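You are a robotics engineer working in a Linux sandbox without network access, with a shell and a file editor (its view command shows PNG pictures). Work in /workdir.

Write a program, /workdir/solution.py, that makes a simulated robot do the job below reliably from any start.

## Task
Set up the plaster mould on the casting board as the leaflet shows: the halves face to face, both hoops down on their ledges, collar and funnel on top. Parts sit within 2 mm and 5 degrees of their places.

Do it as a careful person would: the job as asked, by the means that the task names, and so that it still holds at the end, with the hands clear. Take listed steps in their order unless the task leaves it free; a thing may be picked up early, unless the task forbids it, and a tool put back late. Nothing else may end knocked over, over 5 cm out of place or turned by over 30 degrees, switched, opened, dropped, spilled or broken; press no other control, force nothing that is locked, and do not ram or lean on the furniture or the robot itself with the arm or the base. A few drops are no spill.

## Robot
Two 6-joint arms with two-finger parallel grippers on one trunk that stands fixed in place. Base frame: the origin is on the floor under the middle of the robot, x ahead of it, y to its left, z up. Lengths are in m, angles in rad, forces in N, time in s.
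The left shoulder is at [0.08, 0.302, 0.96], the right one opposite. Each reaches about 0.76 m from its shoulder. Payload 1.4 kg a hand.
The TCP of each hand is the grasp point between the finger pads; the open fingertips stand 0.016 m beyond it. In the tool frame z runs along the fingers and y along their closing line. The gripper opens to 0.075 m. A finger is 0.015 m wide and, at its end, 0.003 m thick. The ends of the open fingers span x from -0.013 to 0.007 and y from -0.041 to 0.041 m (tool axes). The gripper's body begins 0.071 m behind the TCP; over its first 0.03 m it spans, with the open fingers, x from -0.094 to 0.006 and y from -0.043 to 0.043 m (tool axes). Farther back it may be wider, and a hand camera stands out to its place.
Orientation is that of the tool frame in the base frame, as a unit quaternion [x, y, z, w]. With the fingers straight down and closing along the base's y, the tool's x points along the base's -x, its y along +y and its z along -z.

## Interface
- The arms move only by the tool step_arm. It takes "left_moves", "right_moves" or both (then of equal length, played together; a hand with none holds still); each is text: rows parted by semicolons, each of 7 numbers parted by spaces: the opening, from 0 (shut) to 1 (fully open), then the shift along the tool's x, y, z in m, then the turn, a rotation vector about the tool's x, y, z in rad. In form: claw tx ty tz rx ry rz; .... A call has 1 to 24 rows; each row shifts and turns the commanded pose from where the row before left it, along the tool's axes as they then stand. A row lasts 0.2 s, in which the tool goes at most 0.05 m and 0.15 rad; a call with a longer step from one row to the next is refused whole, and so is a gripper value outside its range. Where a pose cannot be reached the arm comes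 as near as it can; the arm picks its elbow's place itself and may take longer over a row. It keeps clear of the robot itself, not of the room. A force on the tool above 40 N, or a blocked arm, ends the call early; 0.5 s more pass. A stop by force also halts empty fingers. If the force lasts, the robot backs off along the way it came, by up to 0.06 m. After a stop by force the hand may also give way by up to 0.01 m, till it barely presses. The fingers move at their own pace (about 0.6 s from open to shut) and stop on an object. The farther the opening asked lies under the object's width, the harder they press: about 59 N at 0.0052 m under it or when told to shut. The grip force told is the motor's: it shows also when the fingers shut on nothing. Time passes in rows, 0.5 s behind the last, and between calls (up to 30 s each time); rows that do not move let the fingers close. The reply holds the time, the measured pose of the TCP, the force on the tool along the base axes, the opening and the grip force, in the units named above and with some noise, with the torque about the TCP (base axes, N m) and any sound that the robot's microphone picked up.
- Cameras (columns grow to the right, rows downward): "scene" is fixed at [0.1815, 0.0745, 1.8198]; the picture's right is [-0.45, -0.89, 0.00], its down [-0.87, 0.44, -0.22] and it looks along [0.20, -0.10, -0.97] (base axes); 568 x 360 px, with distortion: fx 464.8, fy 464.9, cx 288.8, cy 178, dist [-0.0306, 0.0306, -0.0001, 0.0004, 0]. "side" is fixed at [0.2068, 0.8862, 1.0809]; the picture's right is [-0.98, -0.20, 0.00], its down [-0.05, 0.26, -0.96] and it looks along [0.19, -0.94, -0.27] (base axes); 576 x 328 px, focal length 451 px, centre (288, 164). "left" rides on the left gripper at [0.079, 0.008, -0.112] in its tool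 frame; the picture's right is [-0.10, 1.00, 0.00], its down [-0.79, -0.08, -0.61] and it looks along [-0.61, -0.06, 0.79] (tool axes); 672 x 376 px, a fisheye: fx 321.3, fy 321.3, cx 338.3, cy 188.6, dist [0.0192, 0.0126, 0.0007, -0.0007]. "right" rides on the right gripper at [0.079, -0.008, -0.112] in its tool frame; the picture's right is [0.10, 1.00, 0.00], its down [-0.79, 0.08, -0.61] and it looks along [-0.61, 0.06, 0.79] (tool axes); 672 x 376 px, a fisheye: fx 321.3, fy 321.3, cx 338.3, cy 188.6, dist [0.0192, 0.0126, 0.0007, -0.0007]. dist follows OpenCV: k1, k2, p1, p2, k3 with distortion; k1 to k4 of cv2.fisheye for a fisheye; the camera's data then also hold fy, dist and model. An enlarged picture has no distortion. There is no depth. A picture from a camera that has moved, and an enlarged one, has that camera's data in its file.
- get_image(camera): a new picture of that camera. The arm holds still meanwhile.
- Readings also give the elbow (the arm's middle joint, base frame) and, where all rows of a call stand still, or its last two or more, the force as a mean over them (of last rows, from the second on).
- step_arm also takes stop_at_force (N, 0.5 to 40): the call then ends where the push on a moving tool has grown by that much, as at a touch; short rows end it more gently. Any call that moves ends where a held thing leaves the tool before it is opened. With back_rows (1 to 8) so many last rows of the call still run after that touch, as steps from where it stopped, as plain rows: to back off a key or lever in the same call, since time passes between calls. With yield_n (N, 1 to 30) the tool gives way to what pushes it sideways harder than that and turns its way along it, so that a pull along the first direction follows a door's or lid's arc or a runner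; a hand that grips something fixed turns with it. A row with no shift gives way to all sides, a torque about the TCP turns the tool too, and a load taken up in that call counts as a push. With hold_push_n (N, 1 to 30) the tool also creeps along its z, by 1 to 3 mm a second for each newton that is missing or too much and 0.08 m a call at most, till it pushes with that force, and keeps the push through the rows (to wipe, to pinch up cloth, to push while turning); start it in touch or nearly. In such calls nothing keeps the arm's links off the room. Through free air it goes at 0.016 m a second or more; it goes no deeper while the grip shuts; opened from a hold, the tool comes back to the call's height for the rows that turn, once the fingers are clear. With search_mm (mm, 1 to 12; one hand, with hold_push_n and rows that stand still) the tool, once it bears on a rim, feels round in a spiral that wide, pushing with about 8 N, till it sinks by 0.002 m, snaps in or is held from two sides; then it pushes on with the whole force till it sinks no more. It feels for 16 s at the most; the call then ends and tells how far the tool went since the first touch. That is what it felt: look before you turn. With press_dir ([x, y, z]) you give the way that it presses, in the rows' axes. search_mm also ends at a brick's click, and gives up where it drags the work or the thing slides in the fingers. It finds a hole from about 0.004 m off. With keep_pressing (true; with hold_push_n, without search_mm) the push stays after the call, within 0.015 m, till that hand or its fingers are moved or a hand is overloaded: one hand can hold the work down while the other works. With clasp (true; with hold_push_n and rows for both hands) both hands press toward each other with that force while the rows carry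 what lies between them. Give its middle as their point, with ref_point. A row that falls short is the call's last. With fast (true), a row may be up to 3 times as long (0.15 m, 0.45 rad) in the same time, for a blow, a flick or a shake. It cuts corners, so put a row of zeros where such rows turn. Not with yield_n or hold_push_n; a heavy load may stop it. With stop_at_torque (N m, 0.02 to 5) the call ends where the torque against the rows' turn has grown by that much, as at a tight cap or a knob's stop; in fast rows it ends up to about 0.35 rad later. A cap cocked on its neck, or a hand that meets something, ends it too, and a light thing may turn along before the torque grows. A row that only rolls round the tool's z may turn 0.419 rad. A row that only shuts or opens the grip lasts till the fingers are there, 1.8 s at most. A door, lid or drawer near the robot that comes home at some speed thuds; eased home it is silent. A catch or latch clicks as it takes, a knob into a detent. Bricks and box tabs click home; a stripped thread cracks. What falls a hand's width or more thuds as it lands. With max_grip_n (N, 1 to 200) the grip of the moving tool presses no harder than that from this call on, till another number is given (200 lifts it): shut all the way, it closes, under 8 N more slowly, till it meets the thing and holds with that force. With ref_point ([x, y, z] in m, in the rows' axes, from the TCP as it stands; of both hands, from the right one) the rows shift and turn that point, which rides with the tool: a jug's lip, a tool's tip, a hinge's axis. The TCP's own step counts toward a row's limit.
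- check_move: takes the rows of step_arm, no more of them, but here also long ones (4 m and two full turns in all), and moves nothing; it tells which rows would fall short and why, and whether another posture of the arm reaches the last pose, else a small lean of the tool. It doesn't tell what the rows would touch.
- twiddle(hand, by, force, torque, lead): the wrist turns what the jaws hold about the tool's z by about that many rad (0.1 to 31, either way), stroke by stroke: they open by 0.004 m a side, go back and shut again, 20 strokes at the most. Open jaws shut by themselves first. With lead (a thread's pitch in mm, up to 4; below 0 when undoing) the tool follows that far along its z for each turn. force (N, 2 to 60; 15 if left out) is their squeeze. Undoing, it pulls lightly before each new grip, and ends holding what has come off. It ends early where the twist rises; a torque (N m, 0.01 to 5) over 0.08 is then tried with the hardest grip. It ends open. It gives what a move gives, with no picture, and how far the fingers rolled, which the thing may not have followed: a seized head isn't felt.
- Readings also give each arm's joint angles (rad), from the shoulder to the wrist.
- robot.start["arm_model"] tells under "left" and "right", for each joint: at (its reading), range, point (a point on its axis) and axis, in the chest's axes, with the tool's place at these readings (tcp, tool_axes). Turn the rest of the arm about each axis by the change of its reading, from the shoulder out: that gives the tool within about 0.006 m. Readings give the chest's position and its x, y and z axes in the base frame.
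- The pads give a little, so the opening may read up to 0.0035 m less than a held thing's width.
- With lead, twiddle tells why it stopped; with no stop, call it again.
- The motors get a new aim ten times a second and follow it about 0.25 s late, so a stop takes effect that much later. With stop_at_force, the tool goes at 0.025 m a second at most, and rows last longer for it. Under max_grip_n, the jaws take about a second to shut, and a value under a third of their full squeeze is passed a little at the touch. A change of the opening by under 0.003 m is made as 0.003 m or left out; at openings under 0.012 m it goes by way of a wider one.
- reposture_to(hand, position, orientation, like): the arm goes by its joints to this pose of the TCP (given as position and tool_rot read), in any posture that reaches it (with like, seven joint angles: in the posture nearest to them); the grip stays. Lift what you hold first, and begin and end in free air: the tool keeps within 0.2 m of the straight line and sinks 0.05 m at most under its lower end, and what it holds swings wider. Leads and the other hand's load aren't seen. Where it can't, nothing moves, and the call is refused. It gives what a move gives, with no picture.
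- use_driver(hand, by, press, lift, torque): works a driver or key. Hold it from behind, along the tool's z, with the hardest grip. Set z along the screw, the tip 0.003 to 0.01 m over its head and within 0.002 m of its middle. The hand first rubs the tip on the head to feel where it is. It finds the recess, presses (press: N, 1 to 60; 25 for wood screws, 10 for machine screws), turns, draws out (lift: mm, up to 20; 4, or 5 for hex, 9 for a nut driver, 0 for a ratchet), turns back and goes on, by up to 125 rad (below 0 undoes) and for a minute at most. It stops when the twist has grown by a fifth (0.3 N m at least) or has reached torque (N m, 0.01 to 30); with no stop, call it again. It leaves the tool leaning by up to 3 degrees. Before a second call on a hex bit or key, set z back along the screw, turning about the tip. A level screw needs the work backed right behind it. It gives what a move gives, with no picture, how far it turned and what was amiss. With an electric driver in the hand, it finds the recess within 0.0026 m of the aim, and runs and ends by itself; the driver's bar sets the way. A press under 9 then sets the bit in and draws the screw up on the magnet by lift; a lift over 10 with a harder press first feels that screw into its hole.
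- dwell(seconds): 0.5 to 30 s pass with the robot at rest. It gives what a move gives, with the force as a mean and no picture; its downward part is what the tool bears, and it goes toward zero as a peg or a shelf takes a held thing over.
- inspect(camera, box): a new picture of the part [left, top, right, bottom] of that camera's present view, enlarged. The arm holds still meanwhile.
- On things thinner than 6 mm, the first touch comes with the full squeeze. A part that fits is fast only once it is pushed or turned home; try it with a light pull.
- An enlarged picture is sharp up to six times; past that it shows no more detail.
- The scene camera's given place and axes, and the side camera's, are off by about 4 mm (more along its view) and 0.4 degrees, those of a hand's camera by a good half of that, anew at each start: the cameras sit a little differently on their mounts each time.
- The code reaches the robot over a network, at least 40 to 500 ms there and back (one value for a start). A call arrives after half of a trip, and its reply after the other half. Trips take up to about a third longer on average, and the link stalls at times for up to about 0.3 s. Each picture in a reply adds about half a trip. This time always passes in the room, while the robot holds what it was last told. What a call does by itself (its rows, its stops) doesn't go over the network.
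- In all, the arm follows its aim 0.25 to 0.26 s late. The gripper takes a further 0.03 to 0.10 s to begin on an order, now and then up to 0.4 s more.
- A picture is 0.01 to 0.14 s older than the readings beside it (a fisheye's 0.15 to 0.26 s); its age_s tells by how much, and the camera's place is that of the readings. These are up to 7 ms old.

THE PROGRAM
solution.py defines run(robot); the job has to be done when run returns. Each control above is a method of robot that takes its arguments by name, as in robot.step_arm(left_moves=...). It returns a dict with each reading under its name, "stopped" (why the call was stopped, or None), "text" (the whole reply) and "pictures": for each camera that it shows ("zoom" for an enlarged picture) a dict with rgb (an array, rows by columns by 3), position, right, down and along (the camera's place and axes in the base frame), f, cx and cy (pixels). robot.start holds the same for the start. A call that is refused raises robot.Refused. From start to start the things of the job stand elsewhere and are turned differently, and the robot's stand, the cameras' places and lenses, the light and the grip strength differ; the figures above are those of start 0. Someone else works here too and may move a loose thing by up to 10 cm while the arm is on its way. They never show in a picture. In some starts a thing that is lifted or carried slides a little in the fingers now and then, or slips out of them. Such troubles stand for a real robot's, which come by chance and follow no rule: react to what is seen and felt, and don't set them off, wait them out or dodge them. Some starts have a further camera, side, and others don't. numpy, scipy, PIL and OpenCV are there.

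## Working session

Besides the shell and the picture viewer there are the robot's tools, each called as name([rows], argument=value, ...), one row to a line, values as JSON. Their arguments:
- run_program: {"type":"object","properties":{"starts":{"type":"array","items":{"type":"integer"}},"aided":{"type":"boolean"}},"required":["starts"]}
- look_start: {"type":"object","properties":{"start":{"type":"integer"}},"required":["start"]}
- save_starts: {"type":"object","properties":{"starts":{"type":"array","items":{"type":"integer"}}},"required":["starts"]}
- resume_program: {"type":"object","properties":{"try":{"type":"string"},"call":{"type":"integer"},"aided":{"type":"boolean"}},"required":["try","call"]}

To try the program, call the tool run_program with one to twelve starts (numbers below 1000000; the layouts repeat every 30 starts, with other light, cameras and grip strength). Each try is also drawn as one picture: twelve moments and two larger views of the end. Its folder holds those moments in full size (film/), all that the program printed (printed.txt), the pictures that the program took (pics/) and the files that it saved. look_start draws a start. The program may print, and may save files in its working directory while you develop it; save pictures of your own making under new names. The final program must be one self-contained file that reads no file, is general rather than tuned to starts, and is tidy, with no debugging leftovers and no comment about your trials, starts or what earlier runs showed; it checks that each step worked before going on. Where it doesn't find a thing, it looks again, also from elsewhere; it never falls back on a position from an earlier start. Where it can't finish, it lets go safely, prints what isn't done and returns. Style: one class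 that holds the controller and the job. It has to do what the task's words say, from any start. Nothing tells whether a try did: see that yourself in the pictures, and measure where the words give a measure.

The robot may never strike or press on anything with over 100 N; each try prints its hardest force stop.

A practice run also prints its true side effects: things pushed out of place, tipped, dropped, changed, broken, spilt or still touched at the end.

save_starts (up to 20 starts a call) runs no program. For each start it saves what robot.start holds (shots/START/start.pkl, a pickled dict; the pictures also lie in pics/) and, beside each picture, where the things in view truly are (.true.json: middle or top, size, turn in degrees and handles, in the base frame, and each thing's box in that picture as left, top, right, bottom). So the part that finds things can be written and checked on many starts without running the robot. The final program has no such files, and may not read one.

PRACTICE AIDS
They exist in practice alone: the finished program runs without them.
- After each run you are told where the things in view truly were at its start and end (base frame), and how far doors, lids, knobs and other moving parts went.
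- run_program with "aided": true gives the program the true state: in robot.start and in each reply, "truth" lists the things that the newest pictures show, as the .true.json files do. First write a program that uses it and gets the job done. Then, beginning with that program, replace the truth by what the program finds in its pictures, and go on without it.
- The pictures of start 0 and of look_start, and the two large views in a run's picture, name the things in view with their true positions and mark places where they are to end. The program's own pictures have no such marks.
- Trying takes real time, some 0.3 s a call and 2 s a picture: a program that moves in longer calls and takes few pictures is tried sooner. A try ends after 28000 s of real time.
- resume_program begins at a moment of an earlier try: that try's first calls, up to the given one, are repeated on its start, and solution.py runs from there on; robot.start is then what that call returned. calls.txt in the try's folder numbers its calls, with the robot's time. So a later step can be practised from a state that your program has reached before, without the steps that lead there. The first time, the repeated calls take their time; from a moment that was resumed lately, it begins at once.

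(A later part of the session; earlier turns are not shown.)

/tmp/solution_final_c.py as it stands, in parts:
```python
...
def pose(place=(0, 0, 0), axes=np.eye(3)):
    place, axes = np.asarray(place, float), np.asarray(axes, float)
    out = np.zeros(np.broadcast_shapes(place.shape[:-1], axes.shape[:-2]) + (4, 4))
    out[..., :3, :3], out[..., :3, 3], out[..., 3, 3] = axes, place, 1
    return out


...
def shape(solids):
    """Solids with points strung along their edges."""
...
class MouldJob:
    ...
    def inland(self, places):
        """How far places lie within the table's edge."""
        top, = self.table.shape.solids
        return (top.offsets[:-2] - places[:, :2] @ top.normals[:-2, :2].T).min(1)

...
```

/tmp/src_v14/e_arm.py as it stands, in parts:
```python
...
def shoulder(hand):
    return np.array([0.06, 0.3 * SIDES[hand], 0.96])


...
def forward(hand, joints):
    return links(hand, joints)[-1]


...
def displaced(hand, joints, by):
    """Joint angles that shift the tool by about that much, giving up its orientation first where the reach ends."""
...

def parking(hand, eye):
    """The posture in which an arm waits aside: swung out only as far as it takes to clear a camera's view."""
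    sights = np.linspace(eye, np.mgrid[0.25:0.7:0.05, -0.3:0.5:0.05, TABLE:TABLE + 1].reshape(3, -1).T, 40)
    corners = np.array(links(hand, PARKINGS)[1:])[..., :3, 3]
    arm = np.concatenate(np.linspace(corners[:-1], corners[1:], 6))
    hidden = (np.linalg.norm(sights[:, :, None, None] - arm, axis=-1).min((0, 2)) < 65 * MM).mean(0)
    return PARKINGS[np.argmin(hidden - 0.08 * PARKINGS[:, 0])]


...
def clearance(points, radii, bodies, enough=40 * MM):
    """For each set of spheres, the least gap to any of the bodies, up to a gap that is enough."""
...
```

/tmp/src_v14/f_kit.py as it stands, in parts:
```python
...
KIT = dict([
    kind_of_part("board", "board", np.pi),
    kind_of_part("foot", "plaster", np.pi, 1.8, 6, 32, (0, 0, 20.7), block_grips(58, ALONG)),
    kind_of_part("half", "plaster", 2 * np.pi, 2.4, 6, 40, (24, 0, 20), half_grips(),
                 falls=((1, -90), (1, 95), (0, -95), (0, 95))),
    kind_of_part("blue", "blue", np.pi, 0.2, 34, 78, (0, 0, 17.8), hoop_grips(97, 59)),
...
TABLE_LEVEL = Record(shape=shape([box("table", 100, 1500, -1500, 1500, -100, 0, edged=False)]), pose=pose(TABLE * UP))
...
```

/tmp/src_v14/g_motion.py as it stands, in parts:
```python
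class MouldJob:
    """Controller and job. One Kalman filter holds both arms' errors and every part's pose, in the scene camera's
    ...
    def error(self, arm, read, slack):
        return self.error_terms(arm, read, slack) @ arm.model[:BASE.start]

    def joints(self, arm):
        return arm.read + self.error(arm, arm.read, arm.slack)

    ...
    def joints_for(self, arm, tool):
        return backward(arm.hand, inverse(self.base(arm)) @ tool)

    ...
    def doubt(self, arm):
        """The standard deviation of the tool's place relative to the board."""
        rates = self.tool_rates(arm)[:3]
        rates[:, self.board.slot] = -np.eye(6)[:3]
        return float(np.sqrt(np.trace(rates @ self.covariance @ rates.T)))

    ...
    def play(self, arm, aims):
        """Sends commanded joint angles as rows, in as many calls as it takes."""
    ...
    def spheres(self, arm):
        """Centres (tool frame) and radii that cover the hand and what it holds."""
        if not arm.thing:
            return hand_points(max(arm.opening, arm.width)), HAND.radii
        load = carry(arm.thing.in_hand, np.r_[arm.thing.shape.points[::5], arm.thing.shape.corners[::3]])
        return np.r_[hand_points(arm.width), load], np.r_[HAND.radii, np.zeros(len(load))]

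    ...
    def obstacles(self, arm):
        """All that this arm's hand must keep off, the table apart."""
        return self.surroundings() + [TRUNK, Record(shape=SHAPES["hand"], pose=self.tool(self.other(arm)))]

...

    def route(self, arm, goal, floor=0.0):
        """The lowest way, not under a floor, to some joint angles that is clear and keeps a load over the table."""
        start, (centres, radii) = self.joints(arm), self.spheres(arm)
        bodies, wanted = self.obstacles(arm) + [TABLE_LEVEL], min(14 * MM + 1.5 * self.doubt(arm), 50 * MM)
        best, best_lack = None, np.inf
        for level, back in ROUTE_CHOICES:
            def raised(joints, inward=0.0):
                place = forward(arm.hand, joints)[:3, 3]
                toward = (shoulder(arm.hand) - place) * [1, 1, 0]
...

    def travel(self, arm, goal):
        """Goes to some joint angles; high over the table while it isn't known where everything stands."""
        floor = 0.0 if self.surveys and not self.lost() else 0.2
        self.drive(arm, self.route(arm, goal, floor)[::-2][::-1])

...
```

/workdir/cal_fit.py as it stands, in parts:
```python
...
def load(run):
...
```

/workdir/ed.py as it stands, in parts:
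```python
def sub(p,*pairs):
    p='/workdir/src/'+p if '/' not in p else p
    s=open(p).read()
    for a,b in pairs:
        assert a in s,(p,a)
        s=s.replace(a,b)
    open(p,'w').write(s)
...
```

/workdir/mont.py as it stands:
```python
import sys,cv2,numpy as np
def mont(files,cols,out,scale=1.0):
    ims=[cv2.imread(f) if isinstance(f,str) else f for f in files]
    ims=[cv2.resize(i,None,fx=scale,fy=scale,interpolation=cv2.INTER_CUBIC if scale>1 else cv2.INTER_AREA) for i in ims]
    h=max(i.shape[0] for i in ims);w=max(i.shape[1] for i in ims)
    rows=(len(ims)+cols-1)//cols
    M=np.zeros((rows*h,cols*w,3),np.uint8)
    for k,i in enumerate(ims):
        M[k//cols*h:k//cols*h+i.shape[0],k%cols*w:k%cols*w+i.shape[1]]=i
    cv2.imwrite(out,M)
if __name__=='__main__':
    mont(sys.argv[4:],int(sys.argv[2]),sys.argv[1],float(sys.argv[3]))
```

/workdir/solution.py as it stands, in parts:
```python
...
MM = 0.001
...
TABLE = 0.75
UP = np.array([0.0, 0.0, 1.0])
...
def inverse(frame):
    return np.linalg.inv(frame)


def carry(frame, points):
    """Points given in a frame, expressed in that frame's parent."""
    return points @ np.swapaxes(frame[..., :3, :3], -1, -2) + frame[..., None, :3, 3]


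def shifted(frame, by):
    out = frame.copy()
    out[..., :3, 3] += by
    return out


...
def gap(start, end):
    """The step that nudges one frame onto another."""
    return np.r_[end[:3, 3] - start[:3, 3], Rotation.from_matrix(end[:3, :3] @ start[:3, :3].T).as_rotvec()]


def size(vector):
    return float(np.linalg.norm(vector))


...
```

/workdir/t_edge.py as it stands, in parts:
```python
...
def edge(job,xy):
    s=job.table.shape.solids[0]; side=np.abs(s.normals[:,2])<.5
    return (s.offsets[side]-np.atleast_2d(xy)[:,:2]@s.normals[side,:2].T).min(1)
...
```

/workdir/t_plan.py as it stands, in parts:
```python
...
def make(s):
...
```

run_program(starts=[222,224,226,227,229,230,231,233,235,247,249,250])

```text
start 222: the program ran to its end; ended at 596 s after 381 calls; force stops 0; side effects: none; picture: runs/067_start222/film.png
truly, at the start (base frame, m): casting board middle [0.497, 0.104, 0.763], turned -68.0 degrees; plaster mould foot middle [0.427, 0.275, 0.763], turned 85.0 degrees; plaster mould half middle [0.45, -0.154, 0.793], turned -161.0 degrees; plaster mould half middle [0.616, -0.167, 0.793], turned -153.0 degrees; blue mould hoop middle [0.357, 0.123, 0.757], turned -99.0 degrees; red mould hoop middle [0.539, 0.322, 0.757], turned -129.0 degrees; plaster mould collar middle [0.47, -0.056, 0.76], turned -162.0 degrees; yellow funnel middle [0.363, -0.053, 0.781], turned -102.0 degrees; funnel holder middle [0.363, -0.053, 0.76], turned -102.0 degrees
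truly, at the end (base frame, m): casting board middle [0.497, 0.104, 0.763], turned -68.0 degrees; plaster mould foot middle [0.497, 0.103, 0.783], turned 113.0 degrees; plaster mould half middle [0.506, 0.081, 0.833], turned -67.0 degrees; plaster mould half middle [0.487, 0.126, 0.833], turned 113.0 degrees; blue mould hoop middle [0.496, 0.104, 0.815], turned -68.0 degrees; red mould hoop middle [0.497, 0.104, 0.849], turned 112.0 degrees; plaster mould collar middle [0.496, 0.104, 0.88], turned 113.0 degrees; yellow funnel middle [0.496, 0.103, 0.9], turned -72.0 degrees
Trouble: the right arm stopped short: stopped in row 7 (right hand): the held thing left the tool; the commanded pose is now the measured one.
The mould is set up.

start 224: the program ran to its end; ended at 490 s after 315 calls; force stops 0; side effects: none; picture: runs/067_start224/film.png
truly, at the start (base frame, m): casting board middle [0.453, 0.025, 0.763], turned 29.0 degrees; plaster mould foot middle [0.375, 0.206, 0.763], turned -37.0 degrees; plaster mould half middle [0.476, -0.14, 0.793], turned 36.0 degrees; plaster mould half middle [0.576, -0.248, 0.793], turned 135.0 degrees; blue mould hoop middle [0.294, 0.037, 0.757], turned -107.0 degrees; red mould hoop middle [0.516, 0.199, 0.757], turned -121.0 degrees; plaster mould collar middle [0.398, -0.202, 0.76], turned 91.0 degrees; yellow funnel middle [0.301, -0.205, 0.781], turned -92.0 degrees; funnel holder middle [0.301, -0.205, 0.76], turned -92.0 degrees
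truly, at the end (base frame, m): casting board middle [0.453, 0.025, 0.763], turned 29.0 degrees; plaster mould foot middle [0.453, 0.026, 0.783], turned 29.0 degrees; plaster mould half middle [0.474, 0.037, 0.833], turned 29.0 degrees; plaster mould half middle [0.432, 0.014, 0.833], turned -151.0 degrees; blue mould hoop middle [0.453, 0.025, 0.815], turned -151.0 degrees; red mould hoop middle [0.452, 0.025, 0.849], turned -151.0 degrees; plaster mould collar middle [0.453, 0.025, 0.88], turned 29.0 degrees; yellow funnel middle [0.452, 0.025, 0.9], turned 18.0 degrees; funnel holder middle [0.3, -0.205, 0.76], turned -92.0 degrees
The mould is set up.

start 226: the program ran to its end; ended at 540 s after 345 calls; force stops 0; side effects: none; picture: runs/067_start226/film.png
truly, at the start (base frame, m): casting board middle [0.467, 0.018, 0.763], turned 177.0 degrees; plaster mould foot middle [0.348, 0.187, 0.763], turned 44.0 degrees; plaster mould half middle [0.369, -0.268, 0.793], turned -104.0 degrees; plaster mould half middle [0.571, -0.25, 0.793], turned -156.0 degrees; blue mould hoop middle [0.483, 0.205, 0.757], turned -87.0 degrees; red mould hoop middle [0.595, 0.179, 0.757], turned 4.0 degrees; plaster mould collar middle [0.46, -0.249, 0.76], turned -109.0 degrees; yellow funnel middle [0.435, -0.111, 0.781], turned -66.0 degrees; funnel holder middle [0.435, -0.111, 0.76], turned -66.0 degrees
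truly, at the end (base frame, m): casting board middle [0.467, 0.018, 0.763], turned 177.0 degrees; plaster mould foot middle [0.468, 0.018, 0.783], turned -3.0 degrees; plaster mould half middle [0.443, 0.019, 0.833], turned 176.0 degrees; plaster mould half middle [0.491, 0.016, 0.833], turned -4.0 degrees; blue mould hoop middle [0.467, 0.018, 0.815], turned -4.0 degrees; red mould hoop middle [0.467, 0.018, 0.849], turned -3.0 degrees; plaster mould collar middle [0.467, 0.018, 0.88], turned 177.0 degrees; yellow funnel middle [0.467, 0.018, 0.9], turned -42.0 degrees
The mould is set up.

start 227: the program ran to its end; ended at 573 s after 395 calls; force stops 0; side effects: none; picture: runs/067_start227/film.png
truly, at the start (base frame, m): casting board middle [0.375, 0.048, 0.763], turned -109.0 degrees; plaster mould foot middle [0.277, 0.257, 0.763], turned -97.0 degrees; plaster mould half middle [0.482, -0.092, 0.793], turned -167.0 degrees; plaster mould half middle [0.381, -0.172, 0.793], turned -81.0 degrees; blue mould hoop middle [0.367, 0.229, 0.757], turned -86.0 degrees; red mould hoop middle [0.482, 0.314, 0.757], turned -164.0 degrees; plaster mould collar middle [0.25, -0.009, 0.76], turned -88.0 degrees; yellow funnel middle [0.277, -0.12, 0.781], turned -78.0 degrees; funnel holder middle [0.277, -0.12, 0.76], turned -78.0 degrees
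truly, at the end (base frame, m): casting board middle [0.375, 0.048, 0.763], turned -109.0 degrees; plaster mould foot middle [0.375, 0.049, 0.783], turned 71.0 degrees; plaster mould half middle [0.367, 0.026, 0.833], turned -108.0 degrees; plaster mould half middle [0.382, 0.072, 0.833], turned 72.0 degrees; blue mould hoop middle [0.375, 0.049, 0.815], turned -108.0 degrees; red mould hoop middle [0.374, 0.049, 0.849], turned 71.0 degrees; plaster mould collar middle [0.374, 0.049, 0.88], turned -108.0 degrees; yellow funnel middle [0.374, 0.049, 0.9], turned -43.0 degrees; brass thumb nut middle [0.52, 0.567, 0.757], turned 90.0 degrees
Trouble: the half isn't where it was.
Trouble: the blue caught on its way down.
Trouble: the funnel caught on its way down.
The mould is set up.

start 229: the program ran to its end; ended at 492 s after 339 calls; force stops 0; side effects: none; picture: runs/067_start229/film.png
truly, at the start (base frame, m): casting board middle [0.383, 0.034, 0.763], turned -180.0 degrees; plaster mould foot middle [0.302, 0.183, 0.763], turned 150.0 degrees; plaster mould half middle [0.642, -0.262, 0.793], turned 55.0 degrees; plaster mould half middle [0.553, -0.179, 0.793], turned -167.0 degrees; blue mould hoop middle [0.445, 0.233, 0.757], turned 168.0 degrees; red mould hoop middle [0.571, 0.175, 0.757], turned 61.0 degrees; plaster mould collar middle [0.429, -0.212, 0.76], turned -104.0 degrees; yellow funnel middle [0.322, -0.133, 0.781], turned -106.0 degrees; funnel holder middle [0.322, -0.133, 0.76], turned -106.0 degrees; brass thumb nut middle [0.57, 0.517, 0.757], turned 90.0 degrees; brass thumb nut middle [0.63, 0.517, 0.757], turned 90.0 degrees
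truly, at the end (base frame, m): casting board middle [0.383, 0.034, 0.763], turned -180.0 degrees; plaster mould foot middle [0.383, 0.033, 0.783], turned -180.0 degrees; plaster mould half middle [0.407, 0.034, 0.833], turned 0.0 degrees; plaster mould half middle [0.359, 0.034, 0.833], turned -180.0 degrees; blue mould hoop middle [0.383, 0.034, 0.815], turned -180.0 degrees; red mould hoop middle [0.383, 0.034, 0.849], turned 0.0 degrees; plaster mould collar middle [0.383, 0.034, 0.88], turned -180.0 degrees; yellow funnel middle [0.383, 0.034, 0.9], turned -92.0 degrees
Trouble: the blue caught on its way down.
The mould is set up.

start 230: the program ran to its end; ended at 527 s after 371 calls; force stops 0; side effects: none; picture: runs/067_start230/film.png
truly, at the start (base frame, m): casting board middle [0.467, 0.125, 0.763], turned -93.0 degrees; plaster mould foot middle [0.324, 0.368, 0.763], turned 89.0 degrees; plaster mould half middle [0.404, -0.13, 0.793], turned -88.0 degrees; plaster mould half middle [0.435, -0.01, 0.793], turned -139.0 degrees; blue mould hoop middle [0.553, 0.311, 0.757], turned 45.0 degrees; red mould hoop middle [0.338, 0.187, 0.757], turned -118.0 degrees; plaster mould collar middle [0.559, -0.03, 0.76], turned -153.0 degrees; yellow funnel middle [0.299, -0.013, 0.781], turned -101.0 degrees; funnel holder middle [0.299, -0.013, 0.76], turned -101.0 degrees; plaster mould leaflet middle [0.74, 0.09, 0.883], turned -87.0 degrees
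truly, at the end (base frame, m): casting board middle [0.466, 0.125, 0.763], turned -93.0 degrees; plaster mould foot middle [0.466, 0.125, 0.783], turned -93.0 degrees; plaster mould half middle [0.468, 0.149, 0.833], turned 87.0 degrees; plaster mould half middle [0.465, 0.101, 0.833], turned -93.0 degrees; blue mould hoop middle [0.466, 0.125, 0.815], turned -93.0 degrees; red mould hoop middle [0.467, 0.125, 0.849], turned 87.0 degrees; plaster mould collar middle [0.466, 0.125, 0.88], turned -93.0 degrees; yellow funnel middle [0.466, 0.125, 0.9], turned -8.0 degrees
Trouble: the blue isn't where it was.
Trouble: the blue didn't go home.
The mould is set up.

start 231: the program ran to its end; ended at 561 s after 386 calls; force stops 0; side effects: none; picture: runs/067_start231/film.png
truly, at the start (base frame, m): casting board middle [0.494, 0.065, 0.763], turned -80.0 degrees; plaster mould foot middle [0.339, 0.32, 0.763], turned 70.0 degrees; plaster mould half middle [0.533, -0.171, 0.793], turned -38.0 degrees; plaster mould half middle [0.353, 0.056, 0.793], turned -125.0 degrees; blue mould hoop middle [0.494, 0.366, 0.757], turned 99.0 degrees; red mould hoop middle [0.528, 0.247, 0.757], turned -81.0 degrees; plaster mould collar middle [0.447, -0.082, 0.76], turned 78.0 degrees; yellow funnel middle [0.357, -0.088, 0.781], turned -110.0 degrees; funnel holder middle [0.357, -0.088, 0.76], turned -110.0 degrees
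truly, at the end (base frame, m): casting board middle [0.494, 0.065, 0.763], turned -80.0 degrees; plaster mould foot middle [0.493, 0.066, 0.783], turned -80.0 degrees; plaster mould half middle [0.489, 0.089, 0.833], turned 100.0 degrees; plaster mould half middle [0.497, 0.042, 0.833], turned -81.0 degrees; blue mould hoop middle [0.494, 0.065, 0.815], turned 100.0 degrees; red mould hoop middle [0.494, 0.066, 0.849], turned -80.0 degrees; plaster mould collar middle [0.494, 0.065, 0.88], turned 100.0 degrees; yellow funnel middle [0.494, 0.065, 0.9], turned -72.0 degrees
Trouble: the half caught on its way down.
Trouble: the red caught on its way down.
The mould is set up.

start 233: the program ran to its end; ended at 593 s after 415 calls; force stops 0; side effects: none; picture: runs/067_start233/film.png
truly, at the start (base frame, m): casting board middle [0.425, -0.027, 0.763], turned -98.0 degrees; plaster mould foot middle [0.312, 0.147, 0.763], turned -109.0 degrees; plaster mould half middle [0.299, -0.004, 0.793], turned -159.0 degrees; plaster mould half middle [0.48, -0.206, 0.793], turned -156.0 degrees; blue mould hoop middle [0.412, 0.13, 0.757], turned -76.0 degrees; red mould hoop middle [0.513, 0.161, 0.757], turned -102.0 degrees; plaster mould collar middle [0.377, -0.262, 0.76], turned 82.0 degrees; yellow funnel middle [0.295, -0.161, 0.781], turned -89.0 degrees; funnel holder middle [0.295, -0.161, 0.76], turned -89.0 degrees; plaster mould leaflet middle [0.701, -0.056, 0.883], turned -92.0 degrees
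truly, at the end (base frame, m): casting board middle [0.425, -0.027, 0.763], turned -98.0 degrees; plaster mould foot middle [0.425, -0.027, 0.783], turned -98.0 degrees; plaster mould half middle [0.421, -0.05, 0.833], turned -98.0 degrees; plaster mould half middle [0.428, -0.003, 0.833], turned 82.0 degrees; blue mould hoop middle [0.425, -0.027, 0.815], turned -98.0 degrees; red mould hoop middle [0.425, -0.026, 0.849], turned -97.0 degrees; plaster mould collar middle [0.425, -0.027, 0.88], turned 82.0 degrees; yellow funnel middle [0.425, -0.026, 0.9], turned 176.0 degrees
Trouble: the blue isn't where it was.
Trouble: the blue didn't go home.
The mould is set up.

start 235: the program ran to its end; ended at 578 s after 336 calls; force stops 0; side effects: none; picture: runs/067_start235/film.png
truly, at the start (base frame, m): casting board middle [0.36, -0.059, 0.763], turned -138.0 degrees; plaster mould foot middle [0.544, 0.127, 0.763], turned 54.0 degrees; plaster mould half middle [0.559, -0.235, 0.793], turned -178.0 degrees; plaster mould half middle [0.455, -0.207, 0.793], turned 118.0 degrees; blue mould hoop middle [0.346, 0.134, 0.757], turned -113.0 degrees; red mould hoop middle [0.525, -0.029, 0.757], turned 12.0 degrees; plaster mould collar middle [0.317, -0.319, 0.76], turned -39.0 degrees; yellow funnel middle [0.365, -0.222, 0.781], turned -77.0 degrees; funnel holder middle [0.365, -0.222, 0.76], turned -77.0 degrees
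truly, at the end (base frame, m): casting board middle [0.36, -0.059, 0.763], turned -138.0 degrees; plaster mould foot middle [0.36, -0.059, 0.783], turned -139.0 degrees; plaster mould half middle [0.342, -0.075, 0.833], turned -138.0 degrees; plaster mould half middle [0.378, -0.044, 0.833], turned 42.0 degrees; blue mould hoop middle [0.36, -0.059, 0.815], turned -139.0 degrees; red mould hoop middle [0.36, -0.059, 0.849], turned 42.0 degrees; plaster mould collar middle [0.36, -0.059, 0.88], turned 41.0 degrees; yellow funnel middle [0.359, -0.059, 0.9], turned -138.0 degrees; funnel holder middle [0.364, -0.222, 0.76], turned -77.0 degrees
The mould is set up.

start 247: the program ran to its end; ended at 1429 s after 691 calls; force stops 0; side effects: none; picture: runs/067_start247/film.png
truly, at the start (base frame, m): casting board middle [0.463, 0.023, 0.763], turned 17.0 degrees; plaster mould foot middle [0.523, 0.316, 0.763], turned 4.0 degrees; plaster mould half middle [0.66, -0.099, 0.793], turned 113.0 degrees; plaster mould half middle [0.396, -0.192, 0.793], turned 130.0 degrees; blue mould hoop middle [0.445, 0.176, 0.757], turned 128.0 degrees; red mould hoop middle [0.562, 0.176, 0.757], turned 113.0 degrees; plaster mould collar middle [0.54, -0.163, 0.76], turned 123.0 degrees; yellow funnel middle [0.433, -0.108, 0.781], turned -86.0 degrees; funnel holder middle [0.433, -0.108, 0.76], turned -86.0 degrees
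truly, at the end (base frame, m): casting board middle [0.463, 0.023, 0.763], turned 17.0 degrees; plaster mould foot middle [0.462, 0.024, 0.783], turned 17.0 degrees; plaster mould half middle [0.66, -0.099, 0.793], turned 113.0 degrees; plaster mould half middle [0.201, -0.053, 0.072], turned 51.0 degrees; blue mould hoop middle [0.445, 0.176, 0.757], turned 128.0 degrees; red mould hoop middle [0.562, 0.176, 0.757], turned 113.0 degrees; plaster mould collar middle [0.54, -0.163, 0.76], turned 123.0 degrees; yellow funnel middle [0.433, -0.108, 0.781], turned -86.0 degrees
Trouble: the right arm stopped short: stopped in row 6 (right hand): the held thing left the tool; the commanded pose is now the measured one.
Trouble: the half doesn't show on the mould.
Trouble: the half doesn't show on the mould.
Trouble: the half can't be found.
Trouble: the half doesn't show on the mould.
Trouble: the half doesn't show on the mould.
Trouble: the half can't be found.
Trouble: the half doesn't show on the mould.
Trouble: the half doesn't show on the mould.
Trouble: the half can't be found.
Trouble: the half doesn't show on the mould.
Trouble: the half doesn't show on the mould.
Trouble: the half can't be found.
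Trouble: the half doesn't show on the mould.
Trouble: the half doesn't show on the mould.
Trouble: the half can't be found.
Trouble: the half doesn't show on the mould.
Trouble: the half doesn't show on the mould.
Trouble: the half can't be found.
Trouble: the half doesn't show on the mould.
Trouble: the half doesn't show on the mould.
Trouble: the half can't be found.
Trouble: the half doesn't show on the mould.
Trouble: the half doesn't show on the mould.
Trouble: the half can't be found.
Trouble: the half doesn't show on the mould.
Trouble: the half doesn't show on the mould.
Trouble: the half can't be found.
Trouble: the half doesn't show on the mould.
Trouble: the half doesn't show on the mould.
Trouble: the half can't be found.
Trouble: the half doesn't show on the mould.
Trouble: the half doesn't show on the mould.
Trouble: the half can't be found.
Trouble: the half doesn't show on the mould.
Trouble: the half doesn't show on the mould.
Trouble: the half can't be found.
Not set up: half, half, blue, red, collar, funnel.

start 249: the program ran to its end; ended at 574 s after 314 calls; force stops 0; side effects: none; picture: runs/067_start249/film.png
truly, at the start (base frame, m): casting board middle [0.396, 0.02, 0.763], turned -1.0 degrees; plaster mould foot middle [0.383, 0.23, 0.763], turned 103.0 degrees; plaster mould half middle [0.548, -0.075, 0.793], turned 117.0 degrees; plaster mould half middle [0.477, -0.21, 0.793], turned 109.0 degrees; blue mould hoop middle [0.524, 0.178, 0.757], turned -54.0 degrees; red mould hoop middle [0.565, 0.326, 0.757], turned 44.0 degrees; plaster mould collar middle [0.365, -0.197, 0.76], turned 17.0 degrees; yellow funnel middle [0.366, -0.1, 0.781], turned -114.0 degrees; funnel holder middle [0.366,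 -0.1, 0.76], turned -114.0 degrees
truly, at the end (base frame, m): casting board middle [0.396, 0.02, 0.763], turned -1.0 degrees; plaster mould foot middle [0.395, 0.02, 0.783], turned 179.0 degrees; plaster mould half middle [0.371, 0.02, 0.833], turned 179.0 degrees; plaster mould half middle [0.419, 0.019, 0.833], turned -1.0 degrees; blue mould hoop middle [0.395, 0.02, 0.815], turned -1.0 degrees; red mould hoop middle [0.395, 0.02, 0.849], turned -1.0 degrees; plaster mould collar middle [0.395, 0.019, 0.88], turned -1.0 degrees; yellow funnel middle [0.395, 0.019, 0.9], turned -28.0 degrees
The mould is set up.

start 250: the program ran to its end; ended at 495 s after 346 calls; force stops 0; side effects: none; picture: runs/067_start250/film.png
truly, at the start (base frame, m): casting board middle [0.478, 0.031, 0.763], turned -123.0 degrees; plaster mould foot middle [0.317, 0.213, 0.763], turned -147.0 degrees; plaster mould half middle [0.509, -0.159, 0.793], turned -129.0 degrees; plaster mould half middle [0.31, -0.016, 0.793], turned -32.0 degrees; blue mould hoop middle [0.424, 0.21, 0.757], turned -91.0 degrees; red mould hoop middle [0.527, 0.193, 0.757], turned 75.0 degrees; plaster mould collar middle [0.399, -0.199, 0.76], turned 176.0 degrees; yellow funnel middle [0.298, -0.12, 0.781], turned -102.0 degrees; funnel holder middle [0.298, -0.12, 0.76], turned -102.0 degrees; plaster mould leaflet middle [0.725, -0.023, 0.883], turned -90.0 degrees
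truly, at the end (base frame, m): casting board middle [0.478, 0.031, 0.763], turned -123.0 degrees; plaster mould foot middle [0.478, 0.031, 0.783], turned -123.0 degrees; plaster mould half middle [0.464, 0.01, 0.833], turned -123.0 degrees; plaster mould half middle [0.49, 0.051, 0.833], turned 57.0 degrees; blue mould hoop middle [0.478, 0.031, 0.815], turned -123.0 degrees; red mould hoop middle [0.478, 0.03, 0.849], turned -123.0 degrees; plaster mould collar middle [0.477, 0.031, 0.88], turned -123.0 degrees; yellow funnel middle [0.477, 0.031, 0.9], turned -71.0 degrees
The mould is set up.
```

View /workdir/runs/067_start247/film.png

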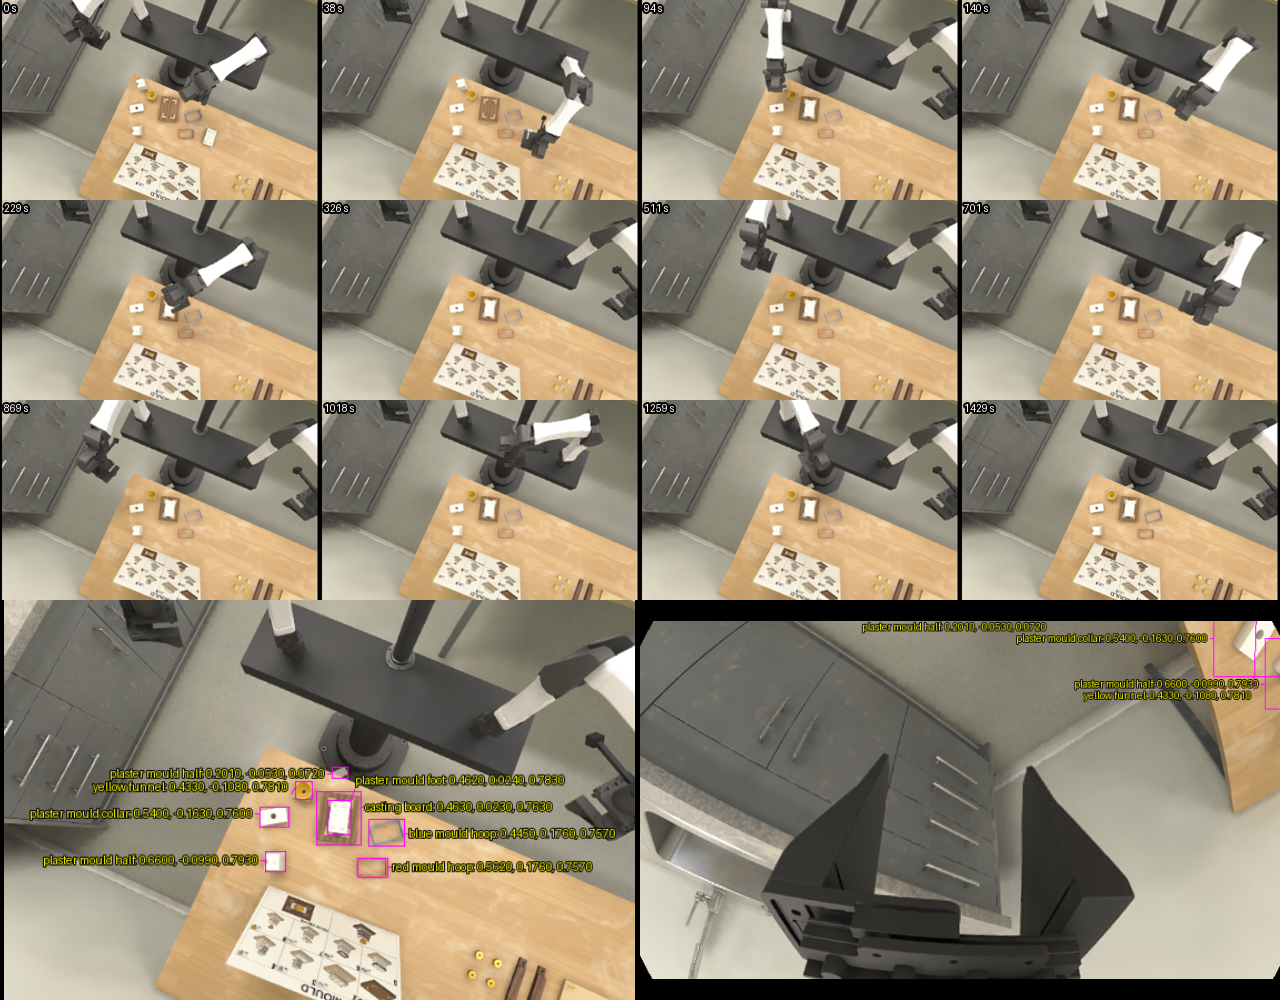

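```bash
cd /workdir/runs/067_start247; sed -n 50,100p calls.txt | tr '\n' ';'; ls pics | grep png | head -40 | tr '\n' ' '; ls film
```

```text
50 70.6 s dwell;51 70.7 s inspect;52 77.5 s step_arm;53 81.0 s step_arm;54 85.9 s step_arm;55 86.9 s dwell;56 87.0 s inspect;57 88.8 s step_arm;58 89.8 s dwell;59 89.9 s inspect;60 94.5 s step_arm;61 95.6 s dwell;62 95.6 s inspect;63 97.4 s step_arm;64 98.5 s dwell;65 98.5 s inspect;66 100.0 s step_arm;67 101.2 s step_arm;68 102.4 s step_arm;69 103.5 s step_arm;70 104.6 s dwell;71 104.7 s inspect;72 107.5 s step_arm;73 109.8 s step_arm;74 110.8 s dwell;75 110.9 s inspect;76 113.8 s step_arm;77 115.4 s step_arm;78 117.0 s step_arm;79 121.8 s step_arm;80 121.9 s inspect;81 122.7 s inspect;82 126.8 s inspect;83 128.1 s inspect;84 128.5 s inspect;85 132.7 s inspect;86 139.9 s step_arm;87 140.9 s dwell;88 141.0 s inspect;89 144.2 s step_arm;90 145.3 s dwell;91 145.4 s inspect;92 149.7 s step_arm;93 150.8 s dwell;94 150.8 s inspect;95 155.8 s step_arm;96 159.4 s step_arm;97 163.4 s step_arm;98 164.4 s dwell;99 164.5 s inspect;100 168.5 s step_arm;000_left.png 000_right.png 000_scene.png 000_side.png 004_zoom.png 005_zoom.png 006_zoom.png 008_zoom.png 009_zoom.png 010_zoom.png 011_zoom.png 013_zoom.png 017_zoom.png 020_zoom.png 024_zoom.png 027_zoom.png 036_zoom.png 041_zoom.png 045_zoom.png 053_zoom.png 057_zoom.png 062_zoom.png 069_zoom.png 072_zoom.png 076_zoom.png 079_zoom.png 086_zoom.png 091_zoom.png 098_zoom.png 099_zoom.png 100_zoom.png 101_zoom.png 102_zoom.png 104_zoom.png 108_zoom.png 111_zoom.png 115_zoom.png 121_zoom.png 125_zoom.png 128_zoom.png 00_0s.png
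01_38s.png
02_94s.png
03_140s.png
04_229s.png
05_326s.png
06_511s.png
07_701s.png
08_869s.png
09_1018s.png
10_1259s.png
11_1429s.png
```

```bash
cd /workdir/runs/067_start247; python3 ../../mont.py /tmp/m.png 3 0.66 pics/004_zoom.png pics/076_zoom.png pics/079_zoom.png pics/086_zoom.png pics/091_zoom.png pics/098_zoom.png; python3 - <<'EOF'
import json,sys
sys.path.insert(0,'/workdir')
for n in ('072','076','079','086','091','098'):
    j=json.load(open(f'pics/{n}_zoom.json')); print(n,[round(x,3) for x in j['position']],[round(x,2) for x in j['along']],[round(x,2) for x in j['right']])
EOF
cd /workdir; python3 - <<'EOF'
from t_plan import *
for s in range(30):
    j=make(s); c=j.table.shape.corners; c=c[c[:,2]>c[:,2].max()-1e-4]
    P=np.array([t.pose[:3,3] for t in j.things[2:]])
    print(s,'xmin %.3f ymin %.3f'%(c[:,0].min(),c[:,1].min()),(j.inland(P)*1000).round().astype(int).tolist())
EOF
```

```text
072 [0.309, -0.101, 0.949] [0.62, -0.62, -0.49] [0.7, 0.71, -0.01]
076 [0.312, -0.11, 0.962] [0.59, -0.56, -0.58] [0.69, 0.72, 0.0]
079 [0.309, -0.108, 0.931] [0.59, -0.56, -0.57] [0.69, 0.72, 0.0]
086 [0.312, -0.108, 0.906] [0.6, -0.56, -0.58] [0.69, 0.73, 0.0]
091 [0.312, -0.108, 0.937] [0.59, -0.56, -0.58] [0.69, 0.73, -0.0]
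098 [0.549, 0.014, 1.832] [-0.11, -0.05, -0.99] [-0.4, 0.92, 0.0]
0 xmin 0.243 ymin -0.180 [55, 309, 160, 63, 239, 149, 51]
1 xmin 0.237 ymin -0.260 [-60, 48, 176, 77, 180, 56, 73]
2 xmin 0.286 ymin -0.182 [70, 206, 91, 244, 318, 62, 77]
3 xmin 0.292 ymin -0.383 [57, 183, 123, 189, 310, 156, 51]
4 xmin 0.285 ymin -0.224 [77, 87, 61, 240, 114, 64, 112]
5 xmin 0.330 ymin -0.279 [84, 22, 105, 190, 305, 65, 112]
6 xmin 0.294 ymin -0.279 [194, 56, 202, 84, 235, 122, 61]
7 xmin 0.335 ymin -0.283 [185, 143, 53, 106, 223, 120, 91]
8 xmin 0.292 ymin -0.234 [87, 308, 91, 194, 307, 88, 83]
9 xmin 0.290 ymin -0.296 [93, 220, 85, 234, 197, 73, 75]
10 xmin 0.235 ymin -0.283 [82, 124, 75, 189, 292, 83, 63]
11 xmin 0.228 ymin -0.325 [63, 194, 125, 160, 285, 71, 95]
12 xmin 0.225 ymin -0.229 [198, 74, 62, 127, 311, 172, 114]
13 xmin 0.327 ymin -0.175 [50, 106, 114, 152, 284, 85, 71]
14 xmin 0.240 ymin -0.335 [134, 194, 86, 53, 275, 131, 59]
15 xmin 0.230 ymin -0.388 [104, 68, 87, 199, 207, 175, 90]
16 xmin 0.288 ymin -0.333 [59, 35, 82, 175, 159, 82, 145]
17 xmin 0.182 ymin -0.284 [94, 191, 111, 184, 189, 66, 93]
18 xmin 0.338 ymin -0.178 [177, 126, 173, 242, 84, 50, 76]
19 xmin 0.242 ymin -0.333 [60, 71, 154, 203, 233, 121, 79]
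20 xmin 0.229 ymin -0.188 [92, 58, 177, 294, 105, 157, 58]
21 xmin 0.287 ymin -0.222 [51, 50, 64, 206, 239, 138, 68]
22 xmin 0.374 ymin -0.233 [101, 90, 123, 119, 316, 71, 110]
23 xmin 0.245 ymin -0.331 [64, 51, 124, 164, 132, 67, 27]
24 xmin 0.235 ymin -0.330 [155, 72, 60, 59, 191, 53, 38]
25 xmin 0.237 ymin -0.349 [294, 7, 72, 105, 202, 20, 92]
26 xmin 0.294 ymin -0.233 [71, 153, 59, 247, 156, 19, 58]
27 xmin 0.185 ymin -0.338 [134, 106, 62, 83, 272, 75, 32]
28 xmin 0.325 ymin -0.384 [92, 61, 144, 222, 266, 115, 79]
29 xmin 0.283 ymin -0.284 [155, 173, 75, 181, 267, 77, 124]
```

View /tmp/m.png

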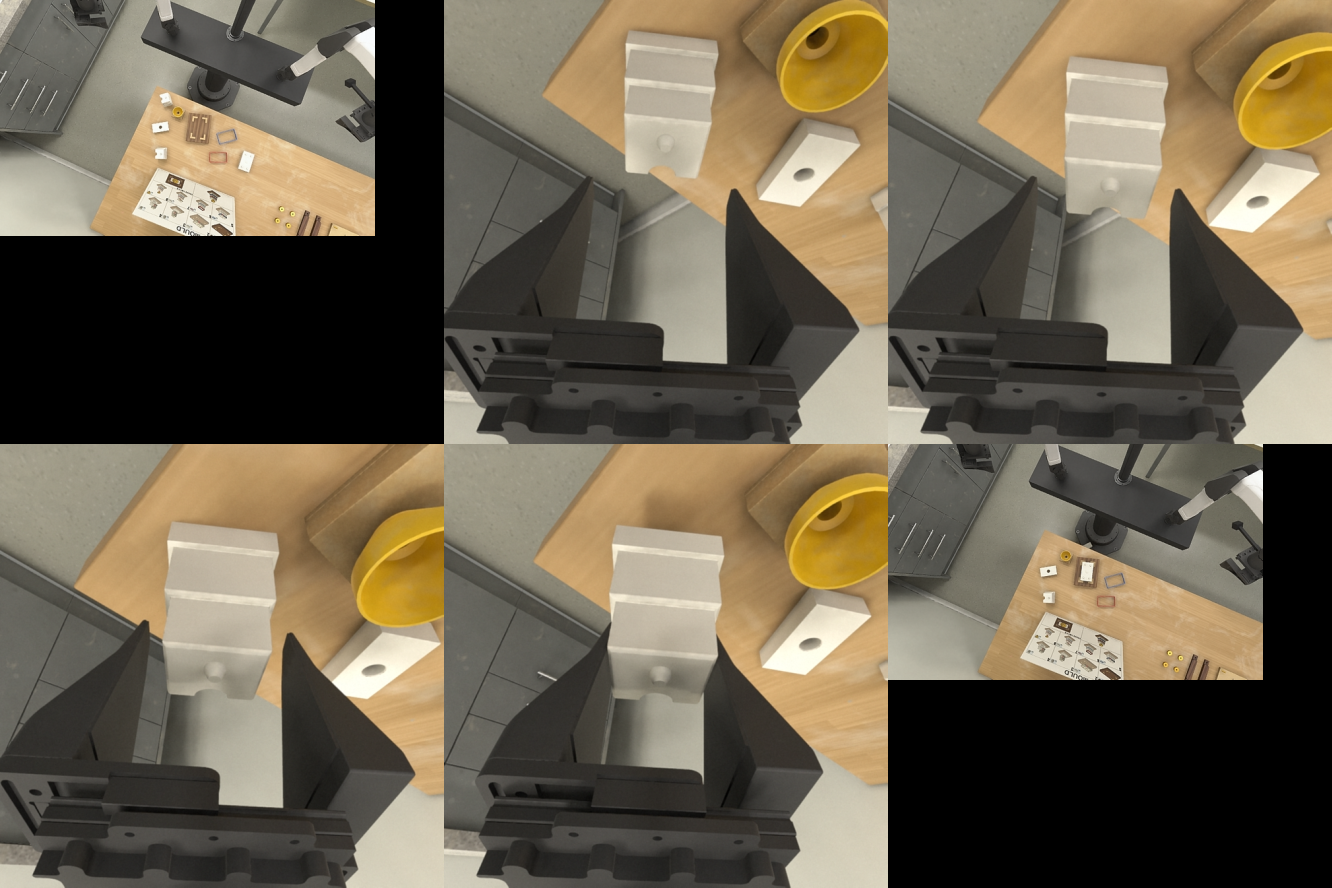

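```bash
cd /workdir; cat t_edge.py | head -50; grep -n "ROUTE_CHOICES" src/*.py
```

```text
from t_plan import *
def edge(job,xy):
    s=job.table.shape.solids[0]; side=np.abs(s.normals[:,2])<.5
    return (s.offsets[side]-np.atleast_2d(xy)[:,:2]@s.normals[side,:2].T).min(1)
def carry_route(job,p,target,height):
    a,th=p.arm,p.thing;keep=a.read.copy()
    tool=shifted(th.pose@p.grip.holding,0.032*UP);q=job.joints_for(a,tool)
    a.read=q-job.error(a,q,a.slack);a.thing,th.arm,a.grip,a.width=th,a,p.grip,p.grip.width;th.in_hand=inverse(p.grip.holding)
    try:
        path=job.route(a,job.joints_for(a,shifted(target@p.grip.holding,height*UP)))
        P=(job.tool(a,path)@th.in_hand)[:,:3,3];e=edge(job,P)
        r=f"{e[0]*100:.0f}/{e.min()*100:.0f}/{e[-1]*100:.0f} h{(P[:,2].max()-TABLE)*100:.0f}"+('!!' if e.min()<min(e[0],e[-1],.1)-.015 else '')
    except RuntimeError as x: r=str(x)
    a.read,a.thing,th.arm=keep,None,None
    return r
def play(job):
    out=[]
    for kind in STEPS:
        while c:=job.plan_clearing():
            out.append(f'CLEAR {c.thing.kind} {c.cost:.0f} '+carry_route(job,c,c.spot,.03));c.thing.pose=c.spot
            if len(out)>9: break
        for k in range(3):
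            p=job.plan_pick(kind)
            if p.spot is None:
                i=job.seat_costs(p.arm,p.thing,some(p.grip,None),0.)[:,0].argmin()
                out.append(kind[:3]+' '+carry_route(job,p,job.seats(kind)[i],KIT[kind].rise));break
            out.append(f'{kind[:3]}> {p.cost:.0f} '+carry_route(job,p,p.spot,.03));p.thing.pose=p.spot
        p.thing.pose=job.seats(kind)[i];p.thing.placed=p.thing.mounted=True
    return ' | '.join(out)
if __name__=='__main__':
  for s in map(int,sys.argv[1:]):
    job=make(s);job.surveys=1;print(s,play(job),flush=True)
src/f_kit.py:130:ROUTE_CHOICES = sorted(product((0, 0.07, 0.1, 0.13, 0.16, 0.2, 0.24, 0.3), (0, 0.05, 0.1, 0.22)), key=sum)
src/g_motion.py:236:        for level, back in ROUTE_CHOICES:
```

```bash
cd /workdir; cp solution.py /tmp/sol_old.py; cat > /tmp/e4.py <<'EOF'
import re
s=open('src/g_motion.py').read()
a=s.index('    def route(self'); b=s.index('    def travel(self')
s=s[:a]+'''    def hazard(self, thing, tools):
        """How apt a load is to end on the floor, should it slip somewhere along these poses of the tool."""
        middles = carry(tools @ thing.in_hand, thing.shape.middle[None])[:, 0]
        return np.exp(-self.inland(middles) / (10 * MM + np.abs(middles[:, 2] - TABLE) / 2)).sum()

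    def route(self, arm, goal, floor=0.0):
        """A clear way to some joint angles, not under a floor; a load is kept low and away from the table's edge."""
        start, (centres, radii) = self.joints(arm), self.spheres(arm)
        bodies, wanted = self.obstacles(arm) + [TABLE_LEVEL], min(14 * MM + 1.5 * self.doubt(arm), 50 * MM)
        best, least = None, np.inf
        for level, bend in ROUTE_CHOICES:
            path = arch(arm.hand, start, goal, max(level, floor), bend)
            tools = self.tool(arm, path)
            cost = 0.5 * MM * self.hazard(arm.thing, tools) if arm.thing else 0.0
            if cost >= least or path[:, 2].min() < min(start[2], goal[2], 1.0) - 0.1 and bend < 0:
                continue
            gaps = clearance(carry(tools, centres), radii, bodies)
            away = [np.linalg.norm(tools[:, :3, 3] - tools[end, :3, 3], axis=1) for end in (0, -1)]
            allowed = np.minimum(wanted, np.minimum(gaps[0] + 0.15 * away[0], gaps[-1] + 0.15 * away[1]) - 2 * MM)
            cost += max((allowed - gaps).max(), 0)
            if cost < least and gaps.min() > min(gaps[0], gaps[-1], 5 * MM) - 2 * MM:
                best, least = path, cost
            if least == 0:
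                break
        if best is None:
            raise RuntimeError(f"no free way for the {arm.hand} arm")
        return best

'''+s[b:]
open('src/g_motion.py','w').write(s)
from ed import sub
sub('e_arm.py',('''def parking(hand, eye):''','''def arch(hand, start, goal, level, bend):
    """Joint angles from a start up to a level over the table, across with a bend toward the shoulder, and down."""
    def raised(joints, inward=0.0):
        place = forward(hand, joints)[:3, 3]
        toward = (shoulder(hand) - place) * [1, 1, 0]
        up, share = max(TABLE + level - place[2], 0), min(inward, size(toward) - 0.22) / size(toward)
        return displaced(hand, joints, up * UP + share * toward) if up or inward else joints

    ends, path = (raised(start), raised(goal)), [start]
    corners = [start, ends[0], raised((ends[0] + ends[1]) / 2, bend), ends[1], goal]
    for a, b in zip(corners, corners[1:]):
        step = gap(forward(hand, a), forward(hand, b))
        count = np.ceil(max(size(step[:3]) / 0.012, np.abs(b - a).max() / 0.04, size(step[3:]) / 0.055))
        path += list(np.linspace(a, b, int(count) + 1)[1:])
    return np.array(path)


def parking(hand, eye):'''))
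sub('f_kit.py',('''ROUTE_CHOICES = sorted(product((0, 0.07, 0.1, 0.13, 0.16, 0.2, 0.24, 0.3), (0, 0.05, 0.1, 0.22)), key=sum)''',
'''LEVELS = (0, 0.07, 0.1, 0.13, 0.16, 0.2, 0.24, 0.3)
ROUTE_CHOICES = sorted(product(LEVELS, (0, 0.05, 0.1, 0.22)), key=sum) + list(product(LEVELS[:6], (-0.05, -0.1)))'''))
EOF
PYTHONPATH=. python3 /tmp/e4.py; python3 build.py final; cat > t_haz.py <<'EOF'
import importlib.util
from t_plan import *
spec=importlib.util.spec_from_file_location('old','/tmp/sol_old.py');old=importlib.util.module_from_spec(spec);spec.loader.exec_module(old)
TOT=[]
def carry_route(job,p,target,height):
    a,th=p.arm,p.thing;keep=a.read.copy()
    tool=shifted(th.pose@p.grip.holding,(0.032+KIT[th.kind].rest)*UP);q=job.joints_for(a,tool)
    a.read=q-job.error(a,q,a.slack);a.thing,th.arm,a.grip,a.width=th,a,p.grip,p.grip.width;th.in_hand=inverse(p.grip.holding)
    r=[];row=[]
    for f in (old.MouldJob.route,MouldJob.route):
        t=time.time();path=f(job,a,job.joints_for(a,shifted(target@p.grip.holding,height*UP)));t=time.time()-t
        T=job.tool(a,path);P=(T@th.in_hand)[:,:3,3];e=job.inland(P);c,rad=job.spheres(a)
        g=clearance(carry(T,c),rad,job.obstacles(a))
        row+=[job.hazard(th,T),len(path),t,e[len(e)//2],P[:,2].max()-TABLE,path[:,2].min(),g[len(g)//4:-len(g)//4].min()]
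        r.append(f"{row[-7]:.1f} m{e[len(e)//2]*100:.0f} h{(P[:,2].max()-TABLE)*100:.0f}")
    a.read,a.thing,th.arm=keep,None,None;TOT.append(row)
    return r[0]+('' if r[0]==r[1] else ' => '+r[1])
import t_edge;t_edge.carry_route=carry_route
for s in map(int,sys.argv[1:]):
    job=make(s);job.surveys=1;print(s,t_edge.play(job),flush=True)
np.set_printoptions(precision=3,suppress=True);T=np.array(TOT);print(T.mean(0).reshape(2,-1));print(T.min(0).reshape(2,-1));print(T.max(0).reshape(2,-1))
EOF
OMP_NUM_THREADS=1 timeout 550 python3 t_haz.py 7 1 0 13 21 > /tmp/h1.txt 2>&1 & OMP_NUM_THREADS=1 timeout 550 python3 t_haz.py 2 3 5 24 25 > /tmp/h2.txt 2>&1; wait; cat /tmp/h1.txt /tmp/h2.txt
```

```text
1995 lines
7 foo 0.4 m17 h5 | hal 10.7 m8 h9 | hal> 25 1.4 m19 h6 | hal 11.3 m17 h17 | blu 17.3 m11 h19 => 15.0 m7 h15 | red 12.0 m17 h18 | col 5.9 m18 h15 | fun 15.2 m10 h20 => 13.2 m7 h16
1 foo> 16 47.0 m2 h3 => 22.0 m14 h3 | foo 1.8 m9 h5 => 1.6 m14 h6 | hal 7.9 m8 h8 => 4.1 m10 h8 | hal> 23 10.7 m18 h15 => 8.1 m13 h11 | hal 13.9 m21 h17 => 9.2 m20 h13 | blu 8.5 m11 h15 => 8.4 m12 h16 | red 3.4 m19 h15 => 3.3 m22 h15 | col> 17 16.7 m19 h18 | col 9.3 m14 h15 => 7.7 m17 h15 | fun 8.2 m9 h16
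0 foo 3.9 m8 h5 => 2.7 m18 h6 | hal 2.1 m22 h8 | hal> 24 8.5 m15 h9 | hal 23.1 m6 h8 => 18.5 m6 h8 | blu 9.2 m10 h16 | red 3.2 m29 h18 => 1.5 m30 h15 | col 5.4 m19 h15 | fun 15.2 m9 h19 => 10.5 m12 h16
13 foo 1.3 m17 h5 | hal 1.0 m21 h8 | hal> 34 3.7 m16 h6 => 1.3 m18 h3 | hal 12.5 m10 h14 => 9.9 m14 h14 | blu 4.2 m18 h18 => 3.9 m16 h15 | red> 23 0.0 m20 h3 | red 4.7 m23 h19 | col 17.0 m13 h19 => 15.1 m10 h16 | fun 12.0 m13 h20 => 9.5 m10 h16
21 foo 3.0 m14 h5 => 1.7 m23 h5 | hal 3.8 m13 h8 | hal 28.2 m17 h23 => 20.5 m16 h18 | blu 4.6 m23 h18 | red 3.0 m24 h18 | col 5.0 m19 h16 => 4.6 m18 h15 | fun 12.5 m11 h20 => 10.3 m9 h16
[[ 9.26  46.5    0.109  0.152  0.133  0.93   0.03 ]
 [ 7.449 44.81   0.424  0.159  0.122  0.925  0.027]]
[[ 0.01  21.     0.004  0.015  0.032  0.54   0.012]
 [ 0.01  16.     0.329  0.061  0.032  0.54   0.005]]
[[46.995 87.     0.422  0.294  0.234  2.079  0.04 ]
 [21.961 83.     0.777  0.296  0.186  1.582  0.04 ]]
2 foo 9.0 m6 h5 => 4.8 m15 h6 | CLEAR red 18 0.5 m26 h8 => 0.4 m31 h8 | hal 1.2 m23 h8 | hal> 16 2.4 m15 h3 | hal 5.4 m15 h13 | blu 4.9 m23 h18 | red 6.8 m19 h18 => 5.1 m15 h15 | col 8.9 m14 h15 | fun 12.1 m12 h20 => 8.0 m14 h16
3 foo 1.1 m14 h5 => 0.9 m18 h5 | hal 1.8 m22 h8 | hal> 15 1.8 m12 h3 | hal 4.5 m15 h8 | blu 9.1 m20 h18 | red 3.1 m27 h18 | col 4.5 m17 h15 | fun 19.2 m9 h16 => 16.5 m13 h16
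5 foo 1.8 m16 h5 | hal 7.5 m15 h9 | hal> 24 11.5 m25 h18 => 6.9 m19 h10 | hal 2.7 m18 h9 => 1.5 m19 h8 | blu> 15 0.0 m17 h3 | blu 4.2 m19 h18 => 3.3 m16 h15 | red> 20 0.4 m22 h5 | red 7.8 m16 h18 | col 7.3 m12 h15 => 7.1 m14 h15 | fun 9.5 m17 h20 => 7.8 m13 h16
24 foo 0.1 m20 h5 | hal 3.7 m16 h8 | hal 2.3 m14 h8 | blu 12.0 m13 h18 | red 7.9 m23 h19 | col 8.3 m14 h15 => 7.9 m15 h15 | fun 20.1 m11 h16 => 17.6 m15 h17
25 foo 1.5 m19 h5 | hal 5.7 m15 h8 => 5.5 m15 h8 | hal 13.9 m10 h9 | blu 7.4 m12 h15 => 7.4 m16 h15 | red> 17 0.5 m18 h5 => 0.5 m17 h6 | red 7.0 m17 h19 => 4.8 m21 h15 | col 12.9 m8 h15 | fun 21.3 m12 h19 => 14.1 m13 h16
[[ 6.511 43.119  0.076  0.164  0.121  0.978  0.028]
 [ 5.699 42.381  0.411  0.169  0.114  0.97   0.026]]
[[ 0.046 15.     0.004  0.06   0.032  0.54   0.003]
 [ 0.046 15.     0.34   0.08   0.032  0.54   0.003]]
[[21.258 85.     0.344  0.274  0.198  1.47   0.04 ]
 [17.617 85.     0.519  0.306  0.188  1.381  0.04 ]]
```

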